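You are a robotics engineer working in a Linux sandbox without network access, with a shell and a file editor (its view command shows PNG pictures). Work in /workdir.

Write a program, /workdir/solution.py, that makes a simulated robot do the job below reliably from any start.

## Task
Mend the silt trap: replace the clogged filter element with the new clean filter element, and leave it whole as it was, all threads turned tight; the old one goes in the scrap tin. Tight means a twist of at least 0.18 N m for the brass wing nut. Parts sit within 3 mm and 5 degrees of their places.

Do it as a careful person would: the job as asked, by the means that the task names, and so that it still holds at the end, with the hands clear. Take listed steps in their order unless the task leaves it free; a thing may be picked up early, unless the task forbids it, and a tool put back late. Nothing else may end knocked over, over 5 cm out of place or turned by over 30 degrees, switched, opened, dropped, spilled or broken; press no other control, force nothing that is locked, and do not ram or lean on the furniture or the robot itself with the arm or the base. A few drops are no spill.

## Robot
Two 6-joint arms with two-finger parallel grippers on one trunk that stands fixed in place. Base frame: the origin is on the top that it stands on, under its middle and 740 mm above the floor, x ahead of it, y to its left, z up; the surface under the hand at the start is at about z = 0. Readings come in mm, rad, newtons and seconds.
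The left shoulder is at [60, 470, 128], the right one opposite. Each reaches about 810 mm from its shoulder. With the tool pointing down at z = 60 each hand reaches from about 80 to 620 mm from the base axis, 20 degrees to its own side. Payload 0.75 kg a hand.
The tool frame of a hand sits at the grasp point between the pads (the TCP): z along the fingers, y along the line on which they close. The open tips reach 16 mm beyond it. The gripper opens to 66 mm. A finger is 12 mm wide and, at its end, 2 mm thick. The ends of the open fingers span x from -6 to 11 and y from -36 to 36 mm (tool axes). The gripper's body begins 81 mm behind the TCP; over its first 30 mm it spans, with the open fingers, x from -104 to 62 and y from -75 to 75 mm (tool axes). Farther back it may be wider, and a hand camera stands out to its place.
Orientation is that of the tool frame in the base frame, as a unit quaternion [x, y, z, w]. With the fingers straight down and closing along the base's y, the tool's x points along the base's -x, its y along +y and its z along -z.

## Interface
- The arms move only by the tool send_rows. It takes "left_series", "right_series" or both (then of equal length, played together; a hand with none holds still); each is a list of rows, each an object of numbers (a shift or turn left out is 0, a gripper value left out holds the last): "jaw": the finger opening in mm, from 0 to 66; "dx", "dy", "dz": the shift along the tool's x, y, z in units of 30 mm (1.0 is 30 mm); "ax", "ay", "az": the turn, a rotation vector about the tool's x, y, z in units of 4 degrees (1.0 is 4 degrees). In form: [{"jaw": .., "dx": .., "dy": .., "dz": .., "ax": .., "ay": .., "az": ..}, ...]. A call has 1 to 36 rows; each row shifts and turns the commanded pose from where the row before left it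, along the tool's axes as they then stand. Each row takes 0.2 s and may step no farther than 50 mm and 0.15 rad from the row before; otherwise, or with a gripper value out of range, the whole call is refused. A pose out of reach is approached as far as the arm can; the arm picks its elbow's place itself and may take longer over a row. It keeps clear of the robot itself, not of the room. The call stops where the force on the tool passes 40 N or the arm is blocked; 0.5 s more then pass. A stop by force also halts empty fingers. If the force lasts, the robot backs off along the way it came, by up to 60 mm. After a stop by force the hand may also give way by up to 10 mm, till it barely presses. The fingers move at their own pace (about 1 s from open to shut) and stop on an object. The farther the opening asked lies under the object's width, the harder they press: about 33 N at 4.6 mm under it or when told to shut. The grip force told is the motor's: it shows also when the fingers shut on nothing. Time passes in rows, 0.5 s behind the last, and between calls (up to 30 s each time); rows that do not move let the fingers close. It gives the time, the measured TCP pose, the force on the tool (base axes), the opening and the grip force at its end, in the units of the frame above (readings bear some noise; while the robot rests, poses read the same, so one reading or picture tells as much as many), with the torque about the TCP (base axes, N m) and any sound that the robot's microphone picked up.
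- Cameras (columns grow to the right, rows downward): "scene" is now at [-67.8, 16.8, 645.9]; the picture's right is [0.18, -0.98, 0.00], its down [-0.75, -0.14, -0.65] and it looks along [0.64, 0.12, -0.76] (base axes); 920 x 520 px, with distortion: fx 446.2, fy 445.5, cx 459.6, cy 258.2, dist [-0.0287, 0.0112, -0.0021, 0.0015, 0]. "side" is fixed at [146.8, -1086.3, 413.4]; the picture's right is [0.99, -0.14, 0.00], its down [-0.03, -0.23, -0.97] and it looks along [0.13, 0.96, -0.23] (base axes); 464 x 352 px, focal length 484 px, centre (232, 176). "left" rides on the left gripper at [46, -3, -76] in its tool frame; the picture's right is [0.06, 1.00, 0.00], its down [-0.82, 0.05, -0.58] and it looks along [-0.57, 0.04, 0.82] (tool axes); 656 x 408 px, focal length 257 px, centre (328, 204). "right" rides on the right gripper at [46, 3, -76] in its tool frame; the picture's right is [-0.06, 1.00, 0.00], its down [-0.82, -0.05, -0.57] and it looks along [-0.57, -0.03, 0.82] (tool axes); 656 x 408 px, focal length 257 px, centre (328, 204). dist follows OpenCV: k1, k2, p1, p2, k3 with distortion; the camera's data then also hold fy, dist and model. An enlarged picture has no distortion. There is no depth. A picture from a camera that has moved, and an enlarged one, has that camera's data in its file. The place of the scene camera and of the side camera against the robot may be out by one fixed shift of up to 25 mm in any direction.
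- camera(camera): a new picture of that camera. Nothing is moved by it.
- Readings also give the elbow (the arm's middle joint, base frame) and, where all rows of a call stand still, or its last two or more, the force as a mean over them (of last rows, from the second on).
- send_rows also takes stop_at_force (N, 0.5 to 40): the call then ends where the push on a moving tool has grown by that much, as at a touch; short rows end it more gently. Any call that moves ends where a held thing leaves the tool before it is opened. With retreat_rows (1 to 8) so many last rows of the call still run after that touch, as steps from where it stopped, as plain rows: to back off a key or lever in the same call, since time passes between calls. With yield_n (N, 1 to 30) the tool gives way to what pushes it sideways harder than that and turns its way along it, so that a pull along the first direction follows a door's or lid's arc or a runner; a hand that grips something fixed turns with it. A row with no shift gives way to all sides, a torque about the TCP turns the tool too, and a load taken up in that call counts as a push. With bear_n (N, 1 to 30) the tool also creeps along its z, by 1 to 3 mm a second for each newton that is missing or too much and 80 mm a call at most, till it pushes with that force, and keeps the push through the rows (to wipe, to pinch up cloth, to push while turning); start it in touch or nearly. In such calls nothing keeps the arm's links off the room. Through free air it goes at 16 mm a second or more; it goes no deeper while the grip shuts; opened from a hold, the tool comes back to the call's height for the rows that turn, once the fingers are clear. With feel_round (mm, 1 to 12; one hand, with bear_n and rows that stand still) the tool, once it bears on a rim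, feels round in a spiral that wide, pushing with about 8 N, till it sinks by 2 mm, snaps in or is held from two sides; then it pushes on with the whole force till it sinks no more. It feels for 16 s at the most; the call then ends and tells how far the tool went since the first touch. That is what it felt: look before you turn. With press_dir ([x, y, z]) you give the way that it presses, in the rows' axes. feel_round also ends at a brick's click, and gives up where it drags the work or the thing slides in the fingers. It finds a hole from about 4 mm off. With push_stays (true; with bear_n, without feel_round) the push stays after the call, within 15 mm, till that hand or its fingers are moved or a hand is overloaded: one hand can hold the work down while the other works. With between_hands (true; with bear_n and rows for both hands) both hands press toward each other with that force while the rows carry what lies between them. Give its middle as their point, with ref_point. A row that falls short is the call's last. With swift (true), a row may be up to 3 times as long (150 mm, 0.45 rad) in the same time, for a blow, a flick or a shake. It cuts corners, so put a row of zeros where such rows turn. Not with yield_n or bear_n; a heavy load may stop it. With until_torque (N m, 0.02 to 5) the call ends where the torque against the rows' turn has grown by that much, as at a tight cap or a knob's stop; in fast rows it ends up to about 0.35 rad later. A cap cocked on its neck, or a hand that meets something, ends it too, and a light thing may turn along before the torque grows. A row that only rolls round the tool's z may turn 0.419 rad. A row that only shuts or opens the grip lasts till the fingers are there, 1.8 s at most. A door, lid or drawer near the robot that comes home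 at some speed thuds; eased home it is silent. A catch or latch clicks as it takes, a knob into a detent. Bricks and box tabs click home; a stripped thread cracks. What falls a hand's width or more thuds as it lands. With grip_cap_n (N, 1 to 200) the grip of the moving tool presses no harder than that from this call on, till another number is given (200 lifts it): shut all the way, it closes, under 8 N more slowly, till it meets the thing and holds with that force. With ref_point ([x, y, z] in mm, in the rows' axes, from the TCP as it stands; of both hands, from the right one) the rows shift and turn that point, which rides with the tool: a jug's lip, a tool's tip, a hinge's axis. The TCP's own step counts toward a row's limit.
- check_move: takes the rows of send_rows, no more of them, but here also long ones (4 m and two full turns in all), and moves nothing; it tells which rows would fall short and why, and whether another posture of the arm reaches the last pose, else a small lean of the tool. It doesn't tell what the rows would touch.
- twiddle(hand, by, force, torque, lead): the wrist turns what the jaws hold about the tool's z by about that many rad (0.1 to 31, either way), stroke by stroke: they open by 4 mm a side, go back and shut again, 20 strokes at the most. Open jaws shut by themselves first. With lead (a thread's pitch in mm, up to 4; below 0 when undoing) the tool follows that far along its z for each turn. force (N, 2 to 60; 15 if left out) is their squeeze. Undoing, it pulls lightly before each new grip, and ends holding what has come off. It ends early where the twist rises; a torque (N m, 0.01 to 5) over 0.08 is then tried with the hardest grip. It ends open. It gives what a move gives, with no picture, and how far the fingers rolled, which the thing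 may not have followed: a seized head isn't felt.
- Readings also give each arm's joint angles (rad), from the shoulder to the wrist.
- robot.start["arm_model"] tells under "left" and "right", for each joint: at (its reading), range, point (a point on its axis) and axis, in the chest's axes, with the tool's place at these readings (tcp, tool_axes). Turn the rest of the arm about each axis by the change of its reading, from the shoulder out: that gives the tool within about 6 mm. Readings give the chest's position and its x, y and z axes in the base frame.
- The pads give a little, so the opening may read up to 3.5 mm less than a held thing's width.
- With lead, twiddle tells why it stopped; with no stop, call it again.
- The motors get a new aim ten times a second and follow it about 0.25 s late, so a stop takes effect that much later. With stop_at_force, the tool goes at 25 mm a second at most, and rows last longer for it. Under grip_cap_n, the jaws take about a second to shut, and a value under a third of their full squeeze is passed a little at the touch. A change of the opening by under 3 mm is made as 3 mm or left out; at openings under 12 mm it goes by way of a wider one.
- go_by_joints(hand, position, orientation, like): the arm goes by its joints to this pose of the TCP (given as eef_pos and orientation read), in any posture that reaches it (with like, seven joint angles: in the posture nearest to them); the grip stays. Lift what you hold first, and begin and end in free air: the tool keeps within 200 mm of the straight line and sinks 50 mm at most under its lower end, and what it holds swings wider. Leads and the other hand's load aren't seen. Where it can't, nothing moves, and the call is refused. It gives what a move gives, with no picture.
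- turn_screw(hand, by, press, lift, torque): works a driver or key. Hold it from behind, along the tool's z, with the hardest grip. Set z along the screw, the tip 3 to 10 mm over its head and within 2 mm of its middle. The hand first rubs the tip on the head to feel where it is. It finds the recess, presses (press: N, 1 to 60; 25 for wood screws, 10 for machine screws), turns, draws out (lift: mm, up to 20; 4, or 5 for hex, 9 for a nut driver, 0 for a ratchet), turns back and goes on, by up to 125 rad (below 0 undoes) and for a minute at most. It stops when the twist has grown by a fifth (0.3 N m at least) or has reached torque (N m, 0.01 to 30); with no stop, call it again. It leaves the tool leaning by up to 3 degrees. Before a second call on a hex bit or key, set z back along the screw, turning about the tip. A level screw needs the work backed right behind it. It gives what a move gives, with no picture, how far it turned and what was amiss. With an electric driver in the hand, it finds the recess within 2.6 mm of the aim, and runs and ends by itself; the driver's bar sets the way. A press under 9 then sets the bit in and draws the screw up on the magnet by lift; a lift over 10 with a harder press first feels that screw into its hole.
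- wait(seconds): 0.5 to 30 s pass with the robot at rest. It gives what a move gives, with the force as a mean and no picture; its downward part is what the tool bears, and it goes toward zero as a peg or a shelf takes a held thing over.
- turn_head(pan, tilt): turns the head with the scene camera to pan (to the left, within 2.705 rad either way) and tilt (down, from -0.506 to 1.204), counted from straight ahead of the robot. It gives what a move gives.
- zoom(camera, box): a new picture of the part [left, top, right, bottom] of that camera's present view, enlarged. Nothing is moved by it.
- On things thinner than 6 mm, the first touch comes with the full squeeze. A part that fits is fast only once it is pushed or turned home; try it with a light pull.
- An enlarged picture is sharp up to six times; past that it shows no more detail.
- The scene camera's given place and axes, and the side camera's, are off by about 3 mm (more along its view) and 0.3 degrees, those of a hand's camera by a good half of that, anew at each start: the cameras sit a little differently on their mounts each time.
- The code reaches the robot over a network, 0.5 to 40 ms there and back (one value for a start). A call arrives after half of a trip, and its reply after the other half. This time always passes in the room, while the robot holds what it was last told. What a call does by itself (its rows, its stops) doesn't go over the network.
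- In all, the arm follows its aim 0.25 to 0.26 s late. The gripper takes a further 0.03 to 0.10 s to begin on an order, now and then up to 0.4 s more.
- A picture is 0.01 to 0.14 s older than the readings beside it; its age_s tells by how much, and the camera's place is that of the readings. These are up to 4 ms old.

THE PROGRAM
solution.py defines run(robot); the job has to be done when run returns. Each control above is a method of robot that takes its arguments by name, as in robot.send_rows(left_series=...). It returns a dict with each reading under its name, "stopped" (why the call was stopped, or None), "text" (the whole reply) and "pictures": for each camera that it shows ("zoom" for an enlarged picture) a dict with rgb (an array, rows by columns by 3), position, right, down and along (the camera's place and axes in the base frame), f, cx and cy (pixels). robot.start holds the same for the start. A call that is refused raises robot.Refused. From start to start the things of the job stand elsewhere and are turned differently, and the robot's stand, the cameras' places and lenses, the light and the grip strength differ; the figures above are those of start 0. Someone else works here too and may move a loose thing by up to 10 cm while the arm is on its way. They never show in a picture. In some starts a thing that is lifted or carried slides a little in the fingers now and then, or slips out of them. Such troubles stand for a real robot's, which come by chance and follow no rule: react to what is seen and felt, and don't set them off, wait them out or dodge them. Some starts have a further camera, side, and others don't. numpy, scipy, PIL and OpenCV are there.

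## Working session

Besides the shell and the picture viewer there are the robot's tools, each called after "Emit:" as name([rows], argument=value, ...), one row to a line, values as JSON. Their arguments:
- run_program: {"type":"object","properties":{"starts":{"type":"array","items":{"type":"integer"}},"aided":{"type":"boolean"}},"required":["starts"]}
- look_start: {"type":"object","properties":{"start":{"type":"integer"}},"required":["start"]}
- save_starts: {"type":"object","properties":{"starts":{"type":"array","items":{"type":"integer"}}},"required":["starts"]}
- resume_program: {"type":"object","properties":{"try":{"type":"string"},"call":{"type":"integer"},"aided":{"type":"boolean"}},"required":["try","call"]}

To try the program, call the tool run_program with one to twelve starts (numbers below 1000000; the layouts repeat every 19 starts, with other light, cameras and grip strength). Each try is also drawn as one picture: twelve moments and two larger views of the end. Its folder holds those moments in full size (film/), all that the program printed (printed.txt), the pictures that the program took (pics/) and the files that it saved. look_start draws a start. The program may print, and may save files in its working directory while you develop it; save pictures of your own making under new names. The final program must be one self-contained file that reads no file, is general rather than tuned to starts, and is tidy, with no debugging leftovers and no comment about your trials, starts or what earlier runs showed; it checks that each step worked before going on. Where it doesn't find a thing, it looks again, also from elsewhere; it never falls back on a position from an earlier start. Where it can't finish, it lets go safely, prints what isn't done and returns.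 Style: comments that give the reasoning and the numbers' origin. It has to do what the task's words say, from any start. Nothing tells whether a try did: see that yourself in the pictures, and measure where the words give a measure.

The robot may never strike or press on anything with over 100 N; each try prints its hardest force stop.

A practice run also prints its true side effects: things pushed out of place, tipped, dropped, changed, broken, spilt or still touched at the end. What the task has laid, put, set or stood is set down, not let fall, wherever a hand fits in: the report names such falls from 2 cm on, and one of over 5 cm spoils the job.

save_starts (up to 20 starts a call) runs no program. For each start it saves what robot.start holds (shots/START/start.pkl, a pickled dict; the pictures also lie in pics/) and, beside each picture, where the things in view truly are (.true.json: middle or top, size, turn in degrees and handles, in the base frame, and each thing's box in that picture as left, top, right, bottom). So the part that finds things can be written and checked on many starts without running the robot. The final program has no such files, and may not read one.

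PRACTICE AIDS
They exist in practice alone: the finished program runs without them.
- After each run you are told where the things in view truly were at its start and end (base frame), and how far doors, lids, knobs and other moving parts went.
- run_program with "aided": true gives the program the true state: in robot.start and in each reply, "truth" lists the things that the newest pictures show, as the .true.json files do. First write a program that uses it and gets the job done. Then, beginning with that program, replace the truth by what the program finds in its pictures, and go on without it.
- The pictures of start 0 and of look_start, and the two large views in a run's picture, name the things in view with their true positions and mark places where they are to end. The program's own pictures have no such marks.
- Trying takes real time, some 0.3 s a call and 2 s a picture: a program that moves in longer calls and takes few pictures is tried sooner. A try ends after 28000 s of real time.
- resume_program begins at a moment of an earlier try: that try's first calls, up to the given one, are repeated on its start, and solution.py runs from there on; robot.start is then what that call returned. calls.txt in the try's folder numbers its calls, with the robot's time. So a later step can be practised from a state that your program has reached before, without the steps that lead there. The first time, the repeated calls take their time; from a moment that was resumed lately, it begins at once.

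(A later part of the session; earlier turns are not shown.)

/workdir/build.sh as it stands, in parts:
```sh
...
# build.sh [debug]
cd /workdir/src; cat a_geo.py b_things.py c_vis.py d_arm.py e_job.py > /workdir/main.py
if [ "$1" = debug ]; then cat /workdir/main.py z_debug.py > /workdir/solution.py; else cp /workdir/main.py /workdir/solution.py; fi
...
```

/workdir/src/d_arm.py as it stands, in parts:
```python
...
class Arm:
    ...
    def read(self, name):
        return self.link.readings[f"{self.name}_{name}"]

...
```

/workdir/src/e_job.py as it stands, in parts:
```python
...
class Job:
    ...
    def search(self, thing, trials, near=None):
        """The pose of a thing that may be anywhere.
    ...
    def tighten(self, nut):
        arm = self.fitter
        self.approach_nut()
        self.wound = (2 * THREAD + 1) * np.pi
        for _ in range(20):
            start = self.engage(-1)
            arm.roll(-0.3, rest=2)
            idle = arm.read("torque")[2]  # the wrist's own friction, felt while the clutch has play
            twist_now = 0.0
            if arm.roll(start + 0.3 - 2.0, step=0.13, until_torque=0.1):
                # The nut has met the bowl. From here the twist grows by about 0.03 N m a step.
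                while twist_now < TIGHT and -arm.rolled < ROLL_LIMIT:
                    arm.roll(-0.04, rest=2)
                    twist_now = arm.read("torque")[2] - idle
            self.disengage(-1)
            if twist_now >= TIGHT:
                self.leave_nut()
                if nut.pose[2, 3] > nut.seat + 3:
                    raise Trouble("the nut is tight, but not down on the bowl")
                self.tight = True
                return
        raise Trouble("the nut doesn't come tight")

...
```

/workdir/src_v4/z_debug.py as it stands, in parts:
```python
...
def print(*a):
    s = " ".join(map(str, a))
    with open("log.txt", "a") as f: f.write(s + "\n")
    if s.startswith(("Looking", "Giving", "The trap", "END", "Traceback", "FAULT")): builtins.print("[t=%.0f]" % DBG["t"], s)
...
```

Emit:
run_program(starts=[200,201,202,203,204,205,206,207,208,209], aided=false)

```text
start 200: the program ran to its end; ended at 985 s after 587 calls; force stops 0; side effects: none; picture: runs/035_start200/film.png
truly, at the start (base frame, mm): clean filter element middle [210.0, 213.0, 38.0], turned 77.0 degrees; silt trap bowl middle [285.0, 30.0, 90.0], turned -90.0 degrees; brass wing nut middle [285.0, 30.0, 141.0], turned -90.0 degrees; scrap tin top [320.0, -160.0, 13.0], turned -90.0 degrees; scrap tin middle [320.0, -160.0, 24.0], turned -90.0 degrees; silt trap head middle [285.0, 30.0, 80.0], turned -90.0 degrees; silt trap board middle [340.0, 50.0, 5.0], turned -90.0 degrees; silt trap leaflet middle [679.0, 59.0, 133.0], turned -83.0 degrees
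truly, at the end (base frame, mm): clean filter element middle [286.0, 29.0, 78.0], turned 77.0 degrees; silt trap bowl middle [286.0, 30.0, 90.0], turned -90.0 degrees; brass wing nut middle [285.0, 30.0, 141.0], turned 57.0 degrees; clogged filter element middle [324.0, -157.0, 42.0], turned 30.0 degrees; scrap tin top [320.0, -160.0, 13.0], turned -90.0 degrees; jar of marmalade middle [610.0, -450.0, 170.0], turned 170.0 degrees; scrap tin middle [320.0, -160.0, 24.0], turned -90.0 degrees; uncapped honey frame middle [600.0, -695.0, 220.0], turned 0.0 degrees; jar of rosella jam middle [710.0, -450.0, 170.0], turned 170.0 degrees
Done: take off the wing nut.
Done: take off the bowl.
Done: take off the pressure disc.
Done: put the clogged element in the tin.
Done: fit the clean element.
Done: fit the pressure disc.
Done: fit the bowl.
Done: fit the wing nut.
Done: tighten the wing nut.
The trap is mended.

start 201: the program ran to its end; ended at 1043 s after 613 calls; force stops 0; side effects: none; picture: runs/035_start201/film.png
truly, at the start (base frame, mm): clean filter element middle [146.0, 159.0, 22.0], turned -85.0 degrees; silt trap bowl middle [285.0, 30.0, 90.0], turned -90.0 degrees; brass wing nut middle [285.0, 30.0, 141.0], turned -90.0 degrees; scrap tin top [320.0, -160.0, 13.0], turned -90.0 degrees; scrap tin middle [320.0, -160.0, 24.0], turned -90.0 degrees; silt trap head middle [285.0, 30.0, 80.0], turned -90.0 degrees; silt trap board middle [340.0, 50.0, 5.0], turned -90.0 degrees
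truly, at the end (base frame, mm): clean filter element middle [286.0, 30.0, 78.0], turned -76.0 degrees; silt trap bowl middle [285.0, 30.0, 90.0], turned -90.0 degrees; brass wing nut middle [285.0, 30.0, 141.0], turned 59.0 degrees; clogged filter element middle [319.0, -159.0, 42.0], turned -120.0 degrees; scrap tin top [320.0, -160.0, 13.0], turned -90.0 degrees; jar of marmalade middle [610.0, -450.0, 170.0], turned 170.0 degrees; scrap tin middle [320.0, -160.0, 24.0], turned -90.0 degrees; uncapped honey frame middle [600.0, -695.0, 220.0], turned 0.0 degrees; jar of rosella jam middle [710.0, -450.0, 170.0], turned 170.0 degrees
Done: bring the clean element within reach.
Done: take off the wing nut.
Done: take off the bowl.
Done: take off the pressure disc.
Done: put the clogged element in the tin.
Done: fit the clean element.
Done: fit the pressure disc.
Done: fit the bowl.
Done: fit the wing nut.
Done: tighten the wing nut.
The trap is mended.

start 202: the program ran to its end; ended at 1027 s after 618 calls; force stops 0; side effects: none; picture: runs/035_start202/film.png
truly, at the start (base frame, mm): clean filter element middle [288.0, 256.0, 38.0], turned -30.0 degrees; silt trap bowl middle [285.0, 30.0, 90.0], turned -90.0 degrees; brass wing nut middle [285.0, 30.0, 141.0], turned -90.0 degrees; scrap tin top [320.0, -160.0, 13.0], turned -90.0 degrees; silt trap head middle [285.0, 30.0, 80.0], turned -90.0 degrees; scrap tin middle [320.0, -160.0, 24.0], turned -90.0 degrees; silt trap board middle [340.0, 50.0, 5.0], turned -90.0 degrees; silt trap leaflet middle [677.0, 39.0, 133.0], turned -85.0 degrees
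truly, at the end (base frame, mm): clean filter element middle [285.0, 29.0, 78.0], turned -30.0 degrees; silt trap bowl middle [285.0, 29.0, 90.0], turned -90.0 degrees; brass wing nut middle [285.0, 30.0, 141.0], turned 5.0 degrees; clogged filter element middle [325.0, -158.0, 42.0], turned -90.0 degrees; scrap tin top [320.0, -160.0, 13.0], turned -90.0 degrees; jar of marmalade middle [610.0, -450.0, 170.0], turned 170.0 degrees; scrap tin middle [320.0, -160.0, 24.0], turned -90.0 degrees; uncapped honey frame middle [600.0, -695.0, 220.0], turned 0.0 degrees; jar of rosella jam middle [710.0, -450.0, 170.0], turned 170.0 degrees
Done: take off the wing nut.
Done: take off the bowl.
Done: take off the pressure disc.
Done: put the clogged element in the tin.
Done: fit the clean element.
Done: fit the pressure disc.
Done: fit the bowl.
Done: fit the wing nut.
Done: tighten the wing nut.
The trap is mended.

start 203: the program ran to its end; ended at 951 s after 552 calls; force stops 0; side effects: none; picture: runs/035_start203/film.png
truly, at the start (base frame, mm): clean filter element middle [196.0, 134.0, 38.0], turned -43.0 degrees; silt trap bowl middle [285.0, -70.0, 90.0], turned -90.0 degrees; brass wing nut middle [285.0, -70.0, 141.0], turned -90.0 degrees; scrap tin top [320.0, -260.0, 13.0], turned -90.0 degrees; scrap tin middle [320.0, -260.0, 24.0], turned -90.0 degrees; silt trap head middle [285.0, -70.0, 80.0], turned -90.0 degrees; silt trap board middle [340.0, -50.0, 5.0], turned -90.0 degrees; silt trap leaflet middle [674.0, -41.0, 133.0], turned -98.0 degrees
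truly, at the end (base frame, mm): clean filter element middle [285.0, -70.0, 78.0], turned -104.0 degrees; silt trap bowl middle [286.0, -69.0, 90.0], turned -90.0 degrees; brass wing nut middle [285.0, -70.0, 141.0], turned -117.0 degrees; clogged filter element middle [320.0, -258.0, 42.0], turned -90.0 degrees; scrap tin top [320.0, -260.0, 13.0], turned -90.0 degrees; scrap tin middle [320.0, -260.0, 24.0], turned -90.0 degrees; jar of marmalade middle [610.0, -550.0, 170.0], turned 170.0 degrees; silt trap head middle [285.0, -70.0, 80.0], turned -90.0 degrees; jar of rosella jam middle [710.0, -550.0, 170.0], turned 170.0 degrees
Done: bring the clean element within reach.
Done: take off the wing nut.
Done: take off the bowl.
Done: take off the pressure disc.
Done: put the clogged element in the tin.
Done: fit the clean element.
Done: fit the pressure disc.
Done: fit the bowl.
Done: fit the wing nut.
Done: tighten the wing nut.
The trap is mended.

start 204: the program ran to its end; ended at 1028 s after 586 calls; force stops 0; side effects: none; picture: runs/035_start204/film.png
truly, at the start (base frame, mm): clean filter element middle [369.0, 184.0, 38.0], turned 3.0 degrees; silt trap bowl middle [285.0, -70.0, 90.0], turned -90.0 degrees; brass wing nut middle [285.0, -70.0, 141.0], turned -90.0 degrees; scrap tin top [320.0, -260.0, 13.0], turned -90.0 degrees; scrap tin middle [320.0, -260.0, 24.0], turned -90.0 degrees; silt trap head middle [285.0, -70.0, 80.0], turned -90.0 degrees; silt trap board middle [340.0, -50.0, 5.0], turned -90.0 degrees; jar of marmalade middle [610.0, -550.0, 170.0], turned 170.0 degrees; silt trap leaflet middle [687.0, -22.0, 133.0], turned -94.0 degrees
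truly, at the end (base frame, mm): clean filter element middle [286.0, -70.0, 78.0], turned -16.0 degrees; silt trap bowl middle [285.0, -69.0, 90.0], turned -90.0 degrees; brass wing nut middle [285.0, -70.0, 141.0], turned 4.0 degrees; clogged filter element middle [322.0, -258.0, 42.0], turned -90.0 degrees; scrap tin top [320.0, -260.0, 13.0], turned -90.0 degrees; scrap tin middle [320.0, -260.0, 24.0], turned -90.0 degrees; jar of marmalade middle [610.0, -550.0, 170.0], turned 170.0 degrees; silt trap head middle [285.0, -70.0, 80.0], turned -90.0 degrees; jar of rosella jam middle [710.0, -550.0, 170.0], turned 170.0 degrees
Looking again: the clean element is not where it was.
Done: bring the clean element within reach.
Done: take off the wing nut.
Done: take off the bowl.
Done: take off the pressure disc.
Done: put the clogged element in the tin.
Done: fit the clean element.
Done: fit the pressure disc.
Done: fit the bowl.
Done: fit the wing nut.
Done: tighten the wing nut.
The trap is mended.

start 205: the program ran to its end; ended at 1075 s after 627 calls; force stops 0; side effects: none; picture: runs/035_start205/film.png
truly, at the start (base frame, mm): clean filter element middle [146.0, 208.0, 22.0], turned 86.0 degrees; silt trap bowl middle [285.0, 30.0, 90.0], turned -90.0 degrees; brass wing nut middle [285.0, 30.0, 141.0], turned -90.0 degrees; scrap tin top [320.0, -160.0, 13.0], turned -90.0 degrees; silt trap head middle [285.0, 30.0, 80.0], turned -90.0 degrees; scrap tin middle [320.0, -160.0, 24.0], turned -90.0 degrees; silt trap board middle [340.0, 50.0, 5.0], turned -90.0 degrees; silt trap leaflet middle [685.0, 44.0, 133.0], turned -89.0 degrees
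truly, at the end (base frame, mm): clean filter element middle [286.0, 31.0, 78.0], turned -55.0 degrees; silt trap bowl middle [285.0, 29.0, 90.0], turned -90.0 degrees; brass wing nut middle [285.0, 30.0, 141.0], turned 3.0 degrees; clogged filter element middle [323.0, -159.0, 42.0], turned -120.0 degrees; scrap tin top [320.0, -160.0, 13.0], turned -90.0 degrees; jar of marmalade middle [610.0, -450.0, 170.0], turned 170.0 degrees; scrap tin middle [320.0, -160.0, 24.0], turned -90.0 degrees; uncapped honey frame middle [600.0, -695.0, 220.0], turned 0.0 degrees; jar of rosella jam middle [710.0, -450.0, 170.0], turned 170.0 degrees
Done: bring the clean element within reach.
Done: take off the wing nut.
Done: take off the bowl.
Done: take off the pressure disc.
Done: put the clogged element in the tin.
Done: fit the clean element.
Done: fit the pressure disc.
Done: fit the bowl.
Done: fit the wing nut.
Done: tighten the wing nut.
The trap is mended.

start 206: the program ran to its end; ended at 1033 s after 618 calls; force stops 0; side effects: none; picture: runs/035_start206/film.png
truly, at the start (base frame, mm): clean filter element middle [258.0, 128.0, 38.0], turned 102.0 degrees; silt trap bowl middle [285.0, -70.0, 90.0], turned -90.0 degrees; brass wing nut middle [285.0, -70.0, 141.0], turned -90.0 degrees; scrap tin top [320.0, -260.0, 13.0], turned -90.0 degrees; scrap tin middle [320.0, -260.0, 24.0], turned -90.0 degrees; silt trap head middle [285.0, -70.0, 80.0], turned -90.0 degrees; silt trap board middle [340.0, -50.0, 5.0], turned -90.0 degrees; jar of marmalade middle [610.0, -550.0, 170.0], turned 170.0 degrees; silt trap leaflet middle [677.0, -22.0, 133.0], turned -97.0 degrees
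truly, at the end (base frame, mm): clean filter element middle [286.0, -69.0, 78.0], turned 45.0 degrees; silt trap bowl middle [285.0, -69.0, 90.0], turned -90.0 degrees; brass wing nut middle [285.0, -70.0, 141.0], turned 61.0 degrees; clogged filter element middle [324.0, -261.0, 42.0], turned -85.0 degrees; scrap tin top [320.0, -260.0, 13.0], turned -90.0 degrees; scrap tin middle [320.0, -260.0, 24.0], turned -90.0 degrees; jar of marmalade middle [610.0, -550.0, 170.0], turned 170.0 degrees; silt trap head middle [285.0, -70.0, 80.0], turned -90.0 degrees; jar of rosella jam middle [710.0, -550.0, 170.0], turned 170.0 degrees
Done: bring the clean element within reach.
Done: take off the wing nut.
Done: take off the bowl.
Done: take off the pressure disc.
Done: put the clogged element in the tin.
Done: fit the clean element.
Looking again: the pressure disc is not where it was.
Done: fit the pressure disc.
Done: fit the bowl.
Done: fit the wing nut.
Done: tighten the wing nut.
The trap is mended.

start 207: the program ran to its end; ended at 1012 s after 589 calls; force stops 0; side effects: none; picture: runs/035_start207/film.png
truly, at the start (base frame, mm): clean filter element middle [291.0, 363.0, 38.0], turned 33.0 degrees; silt trap bowl middle [285.0, 30.0, 90.0], turned -90.0 degrees; brass wing nut middle [285.0, 30.0, 141.0], turned -90.0 degrees; scrap tin top [320.0, -160.0, 13.0], turned -90.0 degrees; silt trap head middle [285.0, 30.0, 80.0], turned -90.0 degrees; scrap tin middle [320.0, -160.0, 24.0], turned -90.0 degrees; silt trap board middle [340.0, 50.0, 5.0], turned -90.0 degrees; silt trap leaflet middle [679.0, 72.0, 133.0], turned -83.0 degrees
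truly, at the end (base frame, mm): clean filter element middle [285.0, 30.0, 78.0], turned 33.0 degrees; silt trap bowl middle [285.0, 31.0, 90.0], turned -90.0 degrees; brass wing nut middle [285.0, 30.0, 141.0], turned 4.0 degrees; clogged filter element middle [327.0, -159.0, 42.0], turned -90.0 degrees; scrap tin top [320.0, -160.0, 13.0], turned -90.0 degrees; jar of marmalade middle [610.0, -450.0, 170.0], turned 170.0 degrees; scrap tin middle [320.0, -160.0, 24.0], turned -90.0 degrees; uncapped honey frame middle [600.0, -695.0, 220.0], turned 0.0 degrees; jar of rosella jam middle [710.0, -450.0, 170.0], turned 170.0 degrees
Done: take off the wing nut.
Done: take off the bowl.
Done: take off the pressure disc.
Done: put the clogged element in the tin.
Done: fit the clean element.
Done: fit the pressure disc.
Done: fit the bowl.
Done: fit the wing nut.
Done: tighten the wing nut.
The trap is mended.

start 208: the program ran to its end; ended at 1074 s after 598 calls; force stops 0; side effects: none; picture: runs/035_start208/film.png
truly, at the start (base frame, mm): clean filter element middle [254.0, 185.0, 38.0], turned -10.0 degrees; silt trap bowl middle [285.0, -70.0, 90.0], turned -90.0 degrees; brass wing nut middle [285.0, -70.0, 141.0], turned -90.0 degrees; scrap tin top [320.0, -260.0, 13.0], turned -90.0 degrees; silt trap head middle [285.0, -70.0, 80.0], turned -90.0 degrees; scrap tin middle [320.0, -260.0, 24.0], turned -90.0 degrees; silt trap board middle [340.0, -50.0, 5.0], turned -90.0 degrees; silt trap leaflet middle [688.0, -34.0, 133.0], turned -93.0 degrees
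truly, at the end (base frame, mm): clean filter element middle [286.0, -70.0, 78.0], turned -71.0 degrees; silt trap bowl middle [285.0, -69.0, 90.0], turned -90.0 degrees; brass wing nut middle [285.0, -70.0, 141.0], turned 64.0 degrees; clogged filter element middle [325.0, -261.0, 42.0], turned -90.0 degrees; scrap tin top [320.0, -260.0, 13.0], turned -90.0 degrees; scrap tin middle [320.0, -260.0, 24.0], turned -90.0 degrees; jar of marmalade middle [610.0, -550.0, 170.0], turned 170.0 degrees; jar of rosella jam middle [710.0, -550.0, 170.0], turned 170.0 degrees; silt trap head middle [285.0, -70.0, 80.0], turned -90.0 degrees
Done: bring the clean element within reach.
Done: take off the wing nut.
Done: take off the bowl.
Done: take off the pressure disc.
Done: put the clogged element in the tin.
Done: fit the clean element.
Done: fit the pressure disc.
Done: fit the bowl.
Looking again: the wing nut is not where it was.
Done: fit the wing nut.
Done: tighten the wing nut.
The trap is mended.

start 209: the program ran to its end; ended at 978 s after 565 calls; force stops 0; side effects: none; picture: runs/035_start209/film.png
truly, at the start (base frame, mm): clean filter element middle [197.0, 343.0, 38.0], turned -175.0 degrees; silt trap bowl middle [285.0, 30.0, 90.0], turned -90.0 degrees; brass wing nut middle [285.0, 30.0, 141.0], turned -90.0 degrees; scrap tin top [320.0, -160.0, 13.0], turned -90.0 degrees; silt trap head middle [285.0, 30.0, 80.0], turned -90.0 degrees; scrap tin middle [320.0, -160.0, 24.0], turned -90.0 degrees; silt trap board middle [340.0, 50.0, 5.0], turned -90.0 degrees; silt trap leaflet middle [680.0, 80.0, 133.0], turned -85.0 degrees
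truly, at the end (base frame, mm): clean filter element middle [286.0, 29.0, 78.0], turned -176.0 degrees; silt trap bowl middle [285.0, 28.0, 90.0], turned -90.0 degrees; brass wing nut middle [285.0, 30.0, 141.0], turned -115.0 degrees; clogged filter element middle [323.0, -158.0, 42.0], turned -30.0 degrees; scrap tin top [320.0, -160.0, 13.0], turned -90.0 degrees; jar of marmalade middle [610.0, -450.0, 170.0], turned 170.0 degrees; scrap tin middle [320.0, -160.0, 24.0], turned -90.0 degrees; uncapped honey frame middle [600.0, -695.0, 220.0], turned 0.0 degrees; jar of rosella jam middle [710.0, -450.0, 170.0], turned 170.0 degrees
Done: take off the wing nut.
Done: take off the bowl.
Done: take off the pressure disc.
Done: put the clogged element in the tin.
Done: fit the clean element.
Done: fit the pressure disc.
Done: fit the bowl.
Done: fit the wing nut.
Done: tighten the wing nut.
The trap is mended.
```

```bash
cd /workdir && ls runs/035_start200 runs/035_start200/film && tail -32 runs/035_start200/calls.txt | cut -c1-260; cat runs/035_start200/printed.txt | tail -5
```

```text
runs/035_start200:
calls.txt
film
film.png
pics
printed.txt
solution.py

runs/035_start200/film:
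00_0s.png
01_50s.png
02_79s.png
03_125s.png
04_176s.png
05_245s.png
06_306s.png
07_423s.png
08_582s.png
09_761s.png
10_849s.png
11_985s.png
556 943.2 s send_rows
557 943.2 s zoom
558 946.5 s send_rows
559 947.6 s send_rows
560 948.7 s send_rows
561 955.0 s send_rows
562 956.1 s send_rows
563 957.2 s send_rows
564 958.3 s send_rows
565 959.5 s send_rows
566 960.6 s send_rows
567 961.7 s send_rows
568 962.8 s send_rows
569 963.9 s send_rows
570 965.0 s send_rows
571 966.1 s send_rows
572 966.8 s send_rows
573 967.9 s send_rows
574 967.9 s zoom
575 971.2 s send_rows
576 973.2 s send_rows
577 978.7 s send_rows
578 979.7 s turn_head
579 979.7 s zoom
580 981.3 s turn_head
581 981.3 s zoom
582 982.5 s turn_head
583 982.5 s zoom
584 983.8 s turn_head
585 983.8 s zoom
586 985.0 s turn_head
587 985.0 s zoom
Done: fit the pressure disc.
Done: fit the bowl.
Done: fit the wing nut.
Done: tighten the wing nut.
The trap is mended.
```

View /workdir/runs/035_start200/film.png

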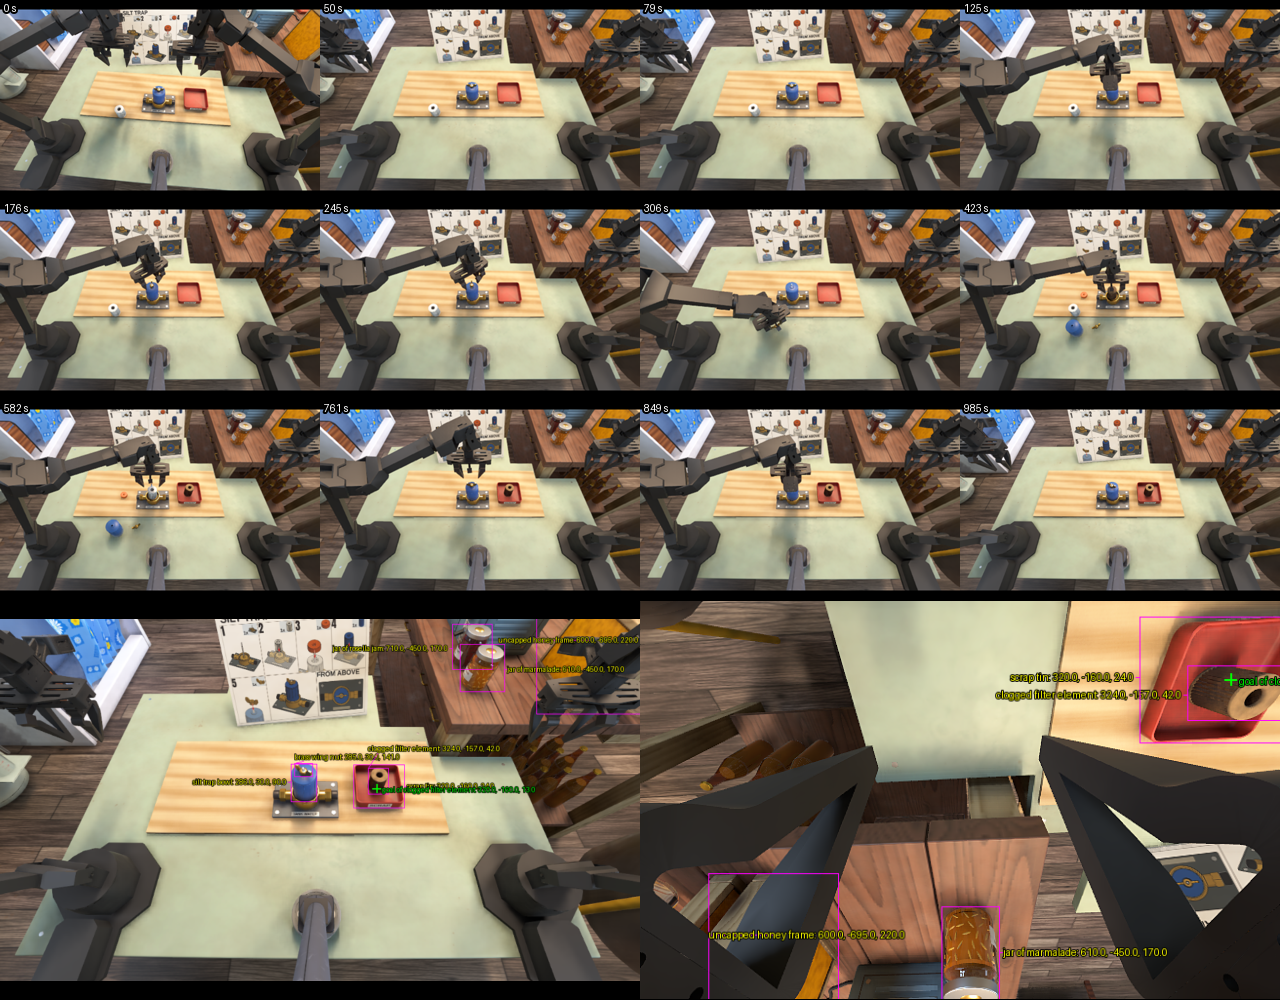

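```bash
cd /workdir && cat src/z_debug.py; ls -d runs/026* runs/033*; tail -60 runs/026_start100/log.txt | cut -c1-220
```

```text
# ======== debugging layer (development only)
import pickle, time, traceback, os
np.set_printoptions(suppress=True, precision=2, linewidth=200)
DBG = dict(n=0, job=None, truth=None, t=0)
TN = {"clean element": "clean filter element", "clogged element": "clogged filter element", "pressure disc": "pressure disc",
      "bowl": "silt trap bowl", "wing nut": "brass wing nut", "scrap tin": "scrap tin", "trap": "silt trap head", "board": "silt trap board"}
import builtins
def print(*a):
    s = " ".join(map(str, a))
    with open("log.txt", "a") as f: f.write(s + "\n")
    if s.startswith(("Looking", "Giving", "The trap", "END", "Traceback", "FAULT")): builtins.print("[t=%.0f]" % DBG["t"], s)
_call = Link.call
def call(self, control, **kw):
    r = _call(self, control, **kw)
    if r.get("time_s"): DBG["t"] = r["time_s"]
    if control == "zoom": DBG["truth"] = r.get("truth"); DBG["pic"] = r["pictures"]["zoom"]; DBG["cam"] = kw["camera"]
    DBG["calls"] = DBG.get("calls", 0) + 1
    extra = [l for l in r.get("text", "").split("\n") if l and not l.startswith(("left", "right", "chest", "head", "time"))] if control == "send_rows" else []
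    if r.get("stopped") or extra: print("   [%d t=%.0f] STOP/TEXT" % (DBG["calls"], DBG["t"]), r.get("stopped") or extra, {s: (r[s + "_eef_pos"], r[s + "_grip_width"]) for s in ("left", "right") if s + "_series" in kw})
    return r
Link.call = call
_fit = fit
def fit(view, thing, guesses, reach, doubt, depth=0.0, frame=None):
    t0 = time.process_time()
    pose, share = _fit(view, thing, guesses, reach, doubt, depth, frame)
    DBG["n"] += 1; n = DBG["n"]
    tr = [t for t in DBG["truth"] or [] if t["name"] == TN.get(thing.name) and "centre" in t]
    mid = thing.middle(pose)
    s = "  fit %03d [%d t=%.0f] %s %s f%d %.2f mid %s up %s yaw %.1f moved %s %.1fs" % (n, DBG.get("calls", 0), DBG["t"], DBG["cam"], thing.name, view.f, share, mid.round(1), pose[:3, 2].round(3).tolist(), np.degrees(heading(pose)), (mid - thing.middle(guesses[0])).round(1), time.process_time() - t0)
    if tr: s += " | err %s tyaw %s ttilt %s" % ((mid - tr[0]["centre"]).round(1), tr[0]["yaw"], tr[0]["tilt"])
    print(s)
    pic = dict(DBG["pic"]); rgb = pic.pop("rgb"); pic["png"] = cv2.imencode(".jpg", rgb, [1, 97, cv2.IMWRITE_JPEG_SAMPLING_FACTOR, cv2.IMWRITE_JPEG_SAMPLING_FACTOR_444])[1]
    pts = view.pixels(view.outline(thing, pose)[0])
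    job = DBG["job"]
    scr = [(o.name if o else None, p) for o, s_, p in view.screens]
    pickle.dump(dict(pic=pic, cam=DBG["cam"], view=view.pose, screens=scr, widths={a.name: a.read("grip_width") for a in job.arms}, thing=thing.name, nlines=len(thing.lines), guesses=guesses, reach=reach, doubt=doubt, depth=depth, frame=frame, pose=pose, share=share, pts=pts, truth=DBG["truth"]), open("fit%03d.pkl" % n, "wb"))
    return pose, share
def traced(cls, name):
    f = getattr(cls, name)
    def g(self, *a, **k):
        d = lambda x: getattr(x, "name", None) or (("%s/%.0f" % (x[:3, 3].round(0), np.degrees(heading(x)))) if isinstance(x, np.ndarray) and x.shape == (4, 4) else x if isinstance(x, (int, float)) else "")
        print("[%d t=%.0f] %s" % (DBG.get("calls", 0), DBG["t"], name), *map(d, a))
        return f(self, *a, **k)
    setattr(cls, name, g)
for name in ("pick", "set_down", "let_go", "put_on", "take_off", "scrap", "tighten", "undo_nut", "calibrate", "find", "cross", "free_hands", "look_round"): traced(Job, name)
_go = Arm.go
def go(self, goal, step=20.0, trims=3):
    _go(self, goal, step, trims)
    e = difference(goal, self.pose)
    print("      go %s %s trims %d miss %s %s F %s w %.1f" % (self.name[0], goal[:3, 3].round(0), trims, (-e[:3]).round(1), np.degrees(-e[3:]).round(1), self.read("ft_force"), self.read("grip_width")))
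Arm.go = go
_roll = Arm.roll
def roll(self, angle, step=0.4, rest=0, **o):
    r = _roll(self, angle, step, rest, **o)
    if rest or o: print("      roll %.2f -> %.2f Tz %.2f F %s w %.1f" % (angle, self.rolled, self.read("torque")[2], self.read("ft_force"), self.read("grip_width")))
    return r
Arm.roll = roll
_cal = Job.calibrate
def cal(self):
    _cal(self)
    for arm in self.arms: print("   offsets", np.degrees(arm.offset), "mount", (arm.mount - arm.told_mount)[:3, 3], "trap", self.head.pose[:3, 3], np.degrees(heading(self.head.pose)))
Job.calibrate = cal
_init = Job.__init__
def init(self, robot):
    _init(self, robot); DBG["job"] = self
Job.__init__ = init
_run = run
def run(robot):
    try: _run(robot)
    except Exception: print(traceback.format_exc())
    print("END t=%.0f calls %d fits %d" % (DBG["t"], DBG["calls"], DBG["n"]))
_ca = Arm.correct_aim
def ca(self, goal):
    print("      jointmiss", np.round(1000 * (self.inverse(goal) - self.q)).astype(int).tolist())
    _ca(self, goal)
Arm.correct_aim = ca
runs/026_start100
runs/026_start101
runs/026_start102
runs/026_start103
runs/026_start104
runs/026_start105
runs/026_start106
runs/026_start107
runs/026_start108
runs/026_start109
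runs/033_start101
runs/033_start107
runs/033_start108
runs/033_start118
      roll -2.22 -> -1.99 Tz 0.02 F [-2.0, -6.2, -3.7] w 26.8
  fit 091 [490 t=853] right wing nut f716 0.90 mid [288.5 -70.2 145.6] up [0.01, -0.007, 1.0] yaw 85.2 moved [-0.3 -0.8  0.1] 0.9s | err [ 3.5 -0.2 -1.4] tyaw 176.0 ttilt 0
      roll -0.30 -> 1.71 Tz 0.02 F [-0.4, 0.0, -2.3] w 27.2
      roll -3.71 -> -1.99 Tz 0.06 F [-0.5, -1.8, -2.1] w 27.2
  fit 092 [499 t=870] right wing nut f726 0.92 mid [288.4 -70.6 145. ] up [0.009, -0.007, 1.0] yaw 86.4 moved [-0.1 -0.4 -0.6] 0.9s | err [ 3.4 -0.6 -1. ] tyaw -3.0 ttilt 0
      roll -0.30 -> 1.74 Tz 0.03 F [4.9, 9.6, 3.7] w 27.6
      roll -3.73 -> -1.99 Tz 0.02 F [3.5, 4.8, 2.5] w 27.2
  fit 093 [508 t=887] right wing nut f728 0.88 mid [288.5 -70.4 144.6] up [0.006, -0.007, 1.0] yaw 87.5 moved [ 0.1  0.2 -0.4] 0.9s | err [ 3.5 -0.4 -1.4] tyaw 178.0 ttilt 0
      roll -0.30 -> 1.75 Tz 0.07 F [0.0, 0.7, -1.0] w 27.2
      roll -3.75 -> -2.00 Tz 0.02 F [-1.8, -5.8, -4.1] w 26.4
  fit 094 [517 t=904] right wing nut f730 0.88 mid [288.6 -70.6 144.3] up [0.009, -0.007, 1.0] yaw 86.3 moved [ 0.1 -0.2 -0.3] 0.8s | err [ 3.6 -0.6 -0.7] tyaw -3.0 ttilt 0
      roll -0.30 -> 1.73 Tz 0.03 F [-2.8, -3.7, -3.5] w 26.4
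      roll -3.73 -> -1.99 Tz 0.04 F [-0.5, -4.1, -2.5] w 26.8
  fit 095 [525 t=919] right wing nut f735 0.88 mid [288.7 -70.3 143.7] up [0.009, -0.007, 1.0] yaw 86.3 moved [ 0.1  0.3 -0.6] 0.9s | err [ 3.7 -0.3 -1.3] tyaw 177.0 ttilt 0
      roll -0.30 -> 1.73 Tz 0.08 F [-0.9, -2.2, -1.9] w 26.8
      roll -3.73 -> -1.99 Tz 0.04 F [-2.0, -5.3, -3.7] w 26.8
  fit 096 [534 t=935] right wing nut f738 0.88 mid [288.3 -70.2 143.4] up [0.011, -0.007, 1.0] yaw 85.6 moved [-0.4  0.2 -0.3] 0.9s | err [ 3.3 -0.2 -0.6] tyaw -4.0 ttilt 0
      roll -0.30 -> 1.72 Tz 0.02 F [-1.5, -4.3, -3.4] w 27.2
      roll -3.72 -> -1.99 Tz 0.07 F [4.5, 6.3, 2.5] w 27.2
  fit 097 [543 t=952] right wing nut f743 0.90 mid [288.2 -70.4 142.9] up [0.009, -0.007, 1.0] yaw 85.0 moved [-0.1 -0.2 -0.5] 0.9s | err [ 3.2 -0.4 -1.1] tyaw 176.0 ttilt 0
      roll -0.30 -> 1.71 Tz 0.07 F [-0.5, -1.6, -2.0] w 27.2
      roll -3.70 -> -1.98 Tz 0.11 F [3.5, 6.0, 3.5] w 27.2
  fit 098 [550 t=967] right wing nut f749 0.86 mid [288.6 -70.2 142.1] up [0.011, -0.007, 1.0] yaw 86.7 moved [ 0.4  0.2 -0.8] 1.0s | err [ 3.6 -0.2 -0.9] tyaw -2.0 ttilt 0
      roll -0.30 -> 1.74 Tz 0.01 F [-3.6, -6.1, -2.6] w 26.4
      roll -3.73 -> -2.00 Tz 0.07 F [-3.0, -8.6, -3.3] w 26.8
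  fit 099 [559 t=983] right wing nut f753 0.93 mid [288.3 -70.3 141.7] up [0.011, -0.006, 1.0] yaw 84.7 moved [-0.3 -0.1 -0.3] 1.0s | err [ 3.3 -0.3 -1.3] tyaw 175.0 ttilt 0
      roll -0.30 -> 1.70 Tz 0.01 F [4.0, 9.1, 3.2] w 26.4
      roll -3.70 -> -2.00 Tz 0.08 F [-2.5, -8.5, -3.4] w 26.8
  fit 100 [568 t=1000] right wing nut f752 0.87 mid [288.3 -70.3 141.3] up [0.009, -0.006, 1.0] yaw 84.8 moved [-0.   0.  -0.4] 1.0s | err [ 3.3 -0.3 -0.7] tyaw -4.0 ttilt 0
      roll -0.30 -> 1.70 Tz 0.04 F [1.0, 1.0, -0.1] w 27.2
      roll -3.70 -> -1.99 Tz 0.06 F [1.0, 1.6, 1.6] w 26.8
  fit 101 [577 t=1016] right wing nut f748 0.90 mid [288.2 -70.2 140.8] up [0.01, -0.006, 1.0] yaw 85.2 moved [-0.1  0.1 -0.5] 0.9s | err [ 3.2 -0.2 -1.2] tyaw 176.0 ttilt 0
      roll -0.30 -> 1.71 Tz 0.01 F [3.6, 4.0, 2.0] w 26.4
      roll -3.71 -> -2.00 Tz 0.08 F [-0.7, -2.6, -1.8] w 26.8
  fit 102 [584 t=1030] right wing nut f752 0.90 mid [288.3 -70.3 140.1] up [0.01, -0.006, 1.0] yaw 86.5 moved [ 0.2 -0.1 -0.6] 0.9s | err [ 3.3 -0.3 -0.9] tyaw -3.0 ttilt 0
      roll -0.30 -> 1.74 Tz 0.03 F [1.0, 2.3, 1.0] w 27.2
   [590 t=1045] STOP/TEXT stopped in row 27 (right hand): the torque grew by the amount asked; the commanded pose is now the measured one {'right': ([286.5, -70.6, 154.5], 26.8)}
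      roll -3.73 -> -1.66 Tz -0.01 F [-3.9, -6.7, -4.2] w 26.8
      roll -0.04 -> -1.68 Tz 0.16 F [-3.4, -4.6, -3.5] w 26.8
      roll -0.04 -> -1.71 Tz 0.18 F [2.5, 5.4, 5.1] w 27.2
      roll -0.04 -> -1.76 Tz 0.23 F [-2.3, -4.8, -3.2] w 27.2
      roll -0.04 -> -1.79 Tz 0.24 F [2.6, 4.6, 4.7] w 27.2
      roll -0.04 -> -1.83 Tz 0.33 F [2.7, 5.0, 5.0] w 27.6
      roll -0.04 -> -1.87 Tz 0.30 F [-3.2, -6.1, -4.8] w 27.6
      roll -0.04 -> -1.91 Tz 0.38 F [2.5, 4.9, 4.9] w 27.6
      roll -0.04 -> -1.94 Tz 0.38 F [2.7, 4.5, 5.1] w 27.6
      roll -0.04 -> -1.98 Tz 0.45 F [2.2, 4.2, 5.0] w 28.0
  fit 103 [602 t=1057] right wing nut f754 0.88 mid [288.3 -70.4 139.7] up [0.008, -0.006, 1.0] yaw 90.4 moved [ 0.  -0.1 -0.4] 1.0s | err [ 3.3 -0.4 -1.3] tyaw -179.0 ttilt 0
      go r [289. -72. 193.] trims 0 miss [ 0.1 -0.8 -5.4] [-0.4  0.1 -0. ] F [0.0, -0.1, -0.5] w 57.6
Done: tighten the wing nut.
[603 t=1061] look_round
[603 t=1061] cross right [ 290. -446.  250.]/-0
      go r [289. -73. 250.] trims 0 miss [-0.7 -2.4  0.2] [-0.1 -0.   0. ] F [-8.9, -14.5, -10.6] w 57.6
      go r [ 290. -446.  250.] trims 0 miss [ 2.3  1.6 -0.4] [-0.3  0.3  0.3] F [3.1, 1.8, 1.9] w 57.6
  fit 104 [607 t=1068] scene scrap tin f1970 0.80 mid [ 327.1 -262.2   19.8] up [-0.012, 0.016, 1.0] yaw -0.4 moved [-0.   0.2 -0.1] 0.3s | err [ 7.1 -2.2 -4.2] tyaw -90.0 ttilt 0
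  fit 105 [609 t=1070] scene wing nut f1978 0.89 mid [288.7 -69.8 140. ] up [0.013, -0.005, 1.0] yaw 91.4 moved [0.4 0.6 0.3] 0.2s | err [ 3.7  0.2 -1. ] tyaw -179.0 ttilt 0
  fit 106 [611 t=1071] scene bowl f1980 0.79 mid [289.  -70.   90.4] up [-0.077, 0.012, 0.997] yaw -0.8 moved [0.7 0.2 1.4] 0.2s | err [ 4.  -0.   0.4] tyaw -90.0 ttilt 0
  fit 107 [613 t=1072] scene clogged element f1970 0.55 mid [ 329.6 -260.3   41.4] up [-0.034, 0.023, 0.999] yaw -0.4 moved [1.5 1.1 0.5] 0.1s | err [ 3.6  0.7 -0.6] tyaw -90.0 ttilt 0
The trap is mended.
END t=1072 calls 613 fits 107
```

```bash
cd /workdir && for d in runs/026_start10{0,2,3,4,5,6,9} runs/033_start1{01,07,08,18} runs/034_*; do python3 - "$d" <<'E'
import sys,re
L=open(sys.argv[1]+'/log.txt').read().split('\n')
idx=[i for i,l in enumerate(L) if l.startswith('Done: tighten')]
if not idx: print(sys.argv[1],'no'); sys.exit()
i=idx[-1]
j=max(k for k in range(i) if 'torque grew' in L[k])
t0=max(k for k in range(i) if re.search(r'\] tighten',L[k]))
fits=[l for l in L[t0:i] if 'fit ' in l and 'wing nut' in l]
ty=[re.search(r'tyaw (\S+)',l).group(1) if 'tyaw' in l else '?' for l in fits]
tz=[re.search(r'Tz (\S+)',l).group(1) for l in L[j-1:i] if 'Tz' in l]
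print(sys.argv[1][5:], fits[0].split()[4], 'n',len(ty), 'yaw',ty[0],ty[2],'..',ty[-2],ty[-1], 'Tz',' '.join(tz))
E
done
```

```text
026_start100 right n 15 yaw -89.0 176.0 .. -3.0 -179.0 Tz 0.03 -0.01 0.16 0.18 0.23 0.24 0.33 0.30 0.38 0.38 0.45
026_start102 left n 14 yaw 90.0 -130.0 .. -126.0 59.0 Tz 0.03 -0.04 0.12 0.21 0.20 0.29 0.27 0.34 0.37 0.37 0.44
026_start103 right n 15 yaw 90.0 -1.0 .. 179.0 58.0 Tz 0.03 -0.01 0.16 0.18 0.14 0.12 0.23 0.34 0.34 0.37 0.36 0.43
026_start104 right n 15 yaw 91.0 -5.0 .. 178.0 5.0 Tz 0.03 0.00 0.10 0.25 0.31 0.32 0.35 0.39
026_start105 left n 15 yaw 90.0 -132.0 .. 54.0 8.0 Tz -0.02 0.02 0.10 0.20 0.23 0.26 0.27 0.34
026_start106 left n 15 yaw 90.0 -129.0 .. 53.0 2.0 Tz 0.04 -0.04 0.14 0.23 0.23 0.22 0.28 0.26 0.37 0.33 0.41
026_start109 right n 15 yaw 90.0 -4.0 .. 177.0 6.0 Tz -0.01 0.01 0.16 0.20 0.19 0.24 0.25 0.33 0.35
033_start101 right n 15 yaw 90.0 -6.0 .. 174.0 2.0 Tz 0.05 0.00 0.15 0.21 0.26 0.26 0.31 0.35 0.38 0.41
033_start107 left n 14 yaw 91.0 -129.0 .. -125.0 59.0 Tz 0.06 -0.05 0.09 0.21 0.24 0.26 0.33 0.32 0.41 0.41 0.50
033_start108 right n 15 yaw 90.0 -5.0 .. 176.0 6.0 Tz -0.01 -0.02 0.15 0.22 0.26 0.23 0.32 0.36
033_start118 right n 15 yaw -90.0 172.0 .. -6.0 -117.0 Tz -0.01 0.01 0.09 0.22 0.19 0.26 0.24 0.30 0.35
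034_start110 left n 15 yaw 90.0 -131.0 .. 54.0 1.0 Tz 0.07 -0.08 0.08 0.18 0.22 0.25 0.25 0.29 0.31 0.36 0.40 0.45
034_start111 right n 15 yaw 90.0 -5.0 .. 177.0 4.0 Tz 0.02 0.00 0.13 0.20 0.19 0.24 0.32 0.28 0.32 0.38
runs/034_start112 no
034_start113 right n 15 yaw -90.0 173.0 .. -5.0 -117.0 Tz 0.04 -0.03 0.15 0.17 0.26 0.31 0.30 0.33 0.41
runs/034_start114 no
runs/034_start115 no
034_start116 right n 15 yaw -90.0 178.0 .. -1.0 -118.0 Tz 0.03 -0.03 0.14 0.24 0.23 0.30 0.38 0.40
034_start117 left n 14 yaw -90.0 49.0 .. 51.0 -120.0 Tz 0.02 -0.04 0.15 0.23 0.24 0.25 0.28 0.31 0.37 0.43
```

```bash
cd /workdir && python3 - <<'E'
from dev.ed import sub
sub('e_job.py','''                self.tight = True
                return
''','''                print(f"The nut has taken a twist of {twist_now:.2f} N m.")
                self.tight = True
                return
''')
E
./build.sh && cmp solution.py main.py && echo clean
```

```text
clean
```

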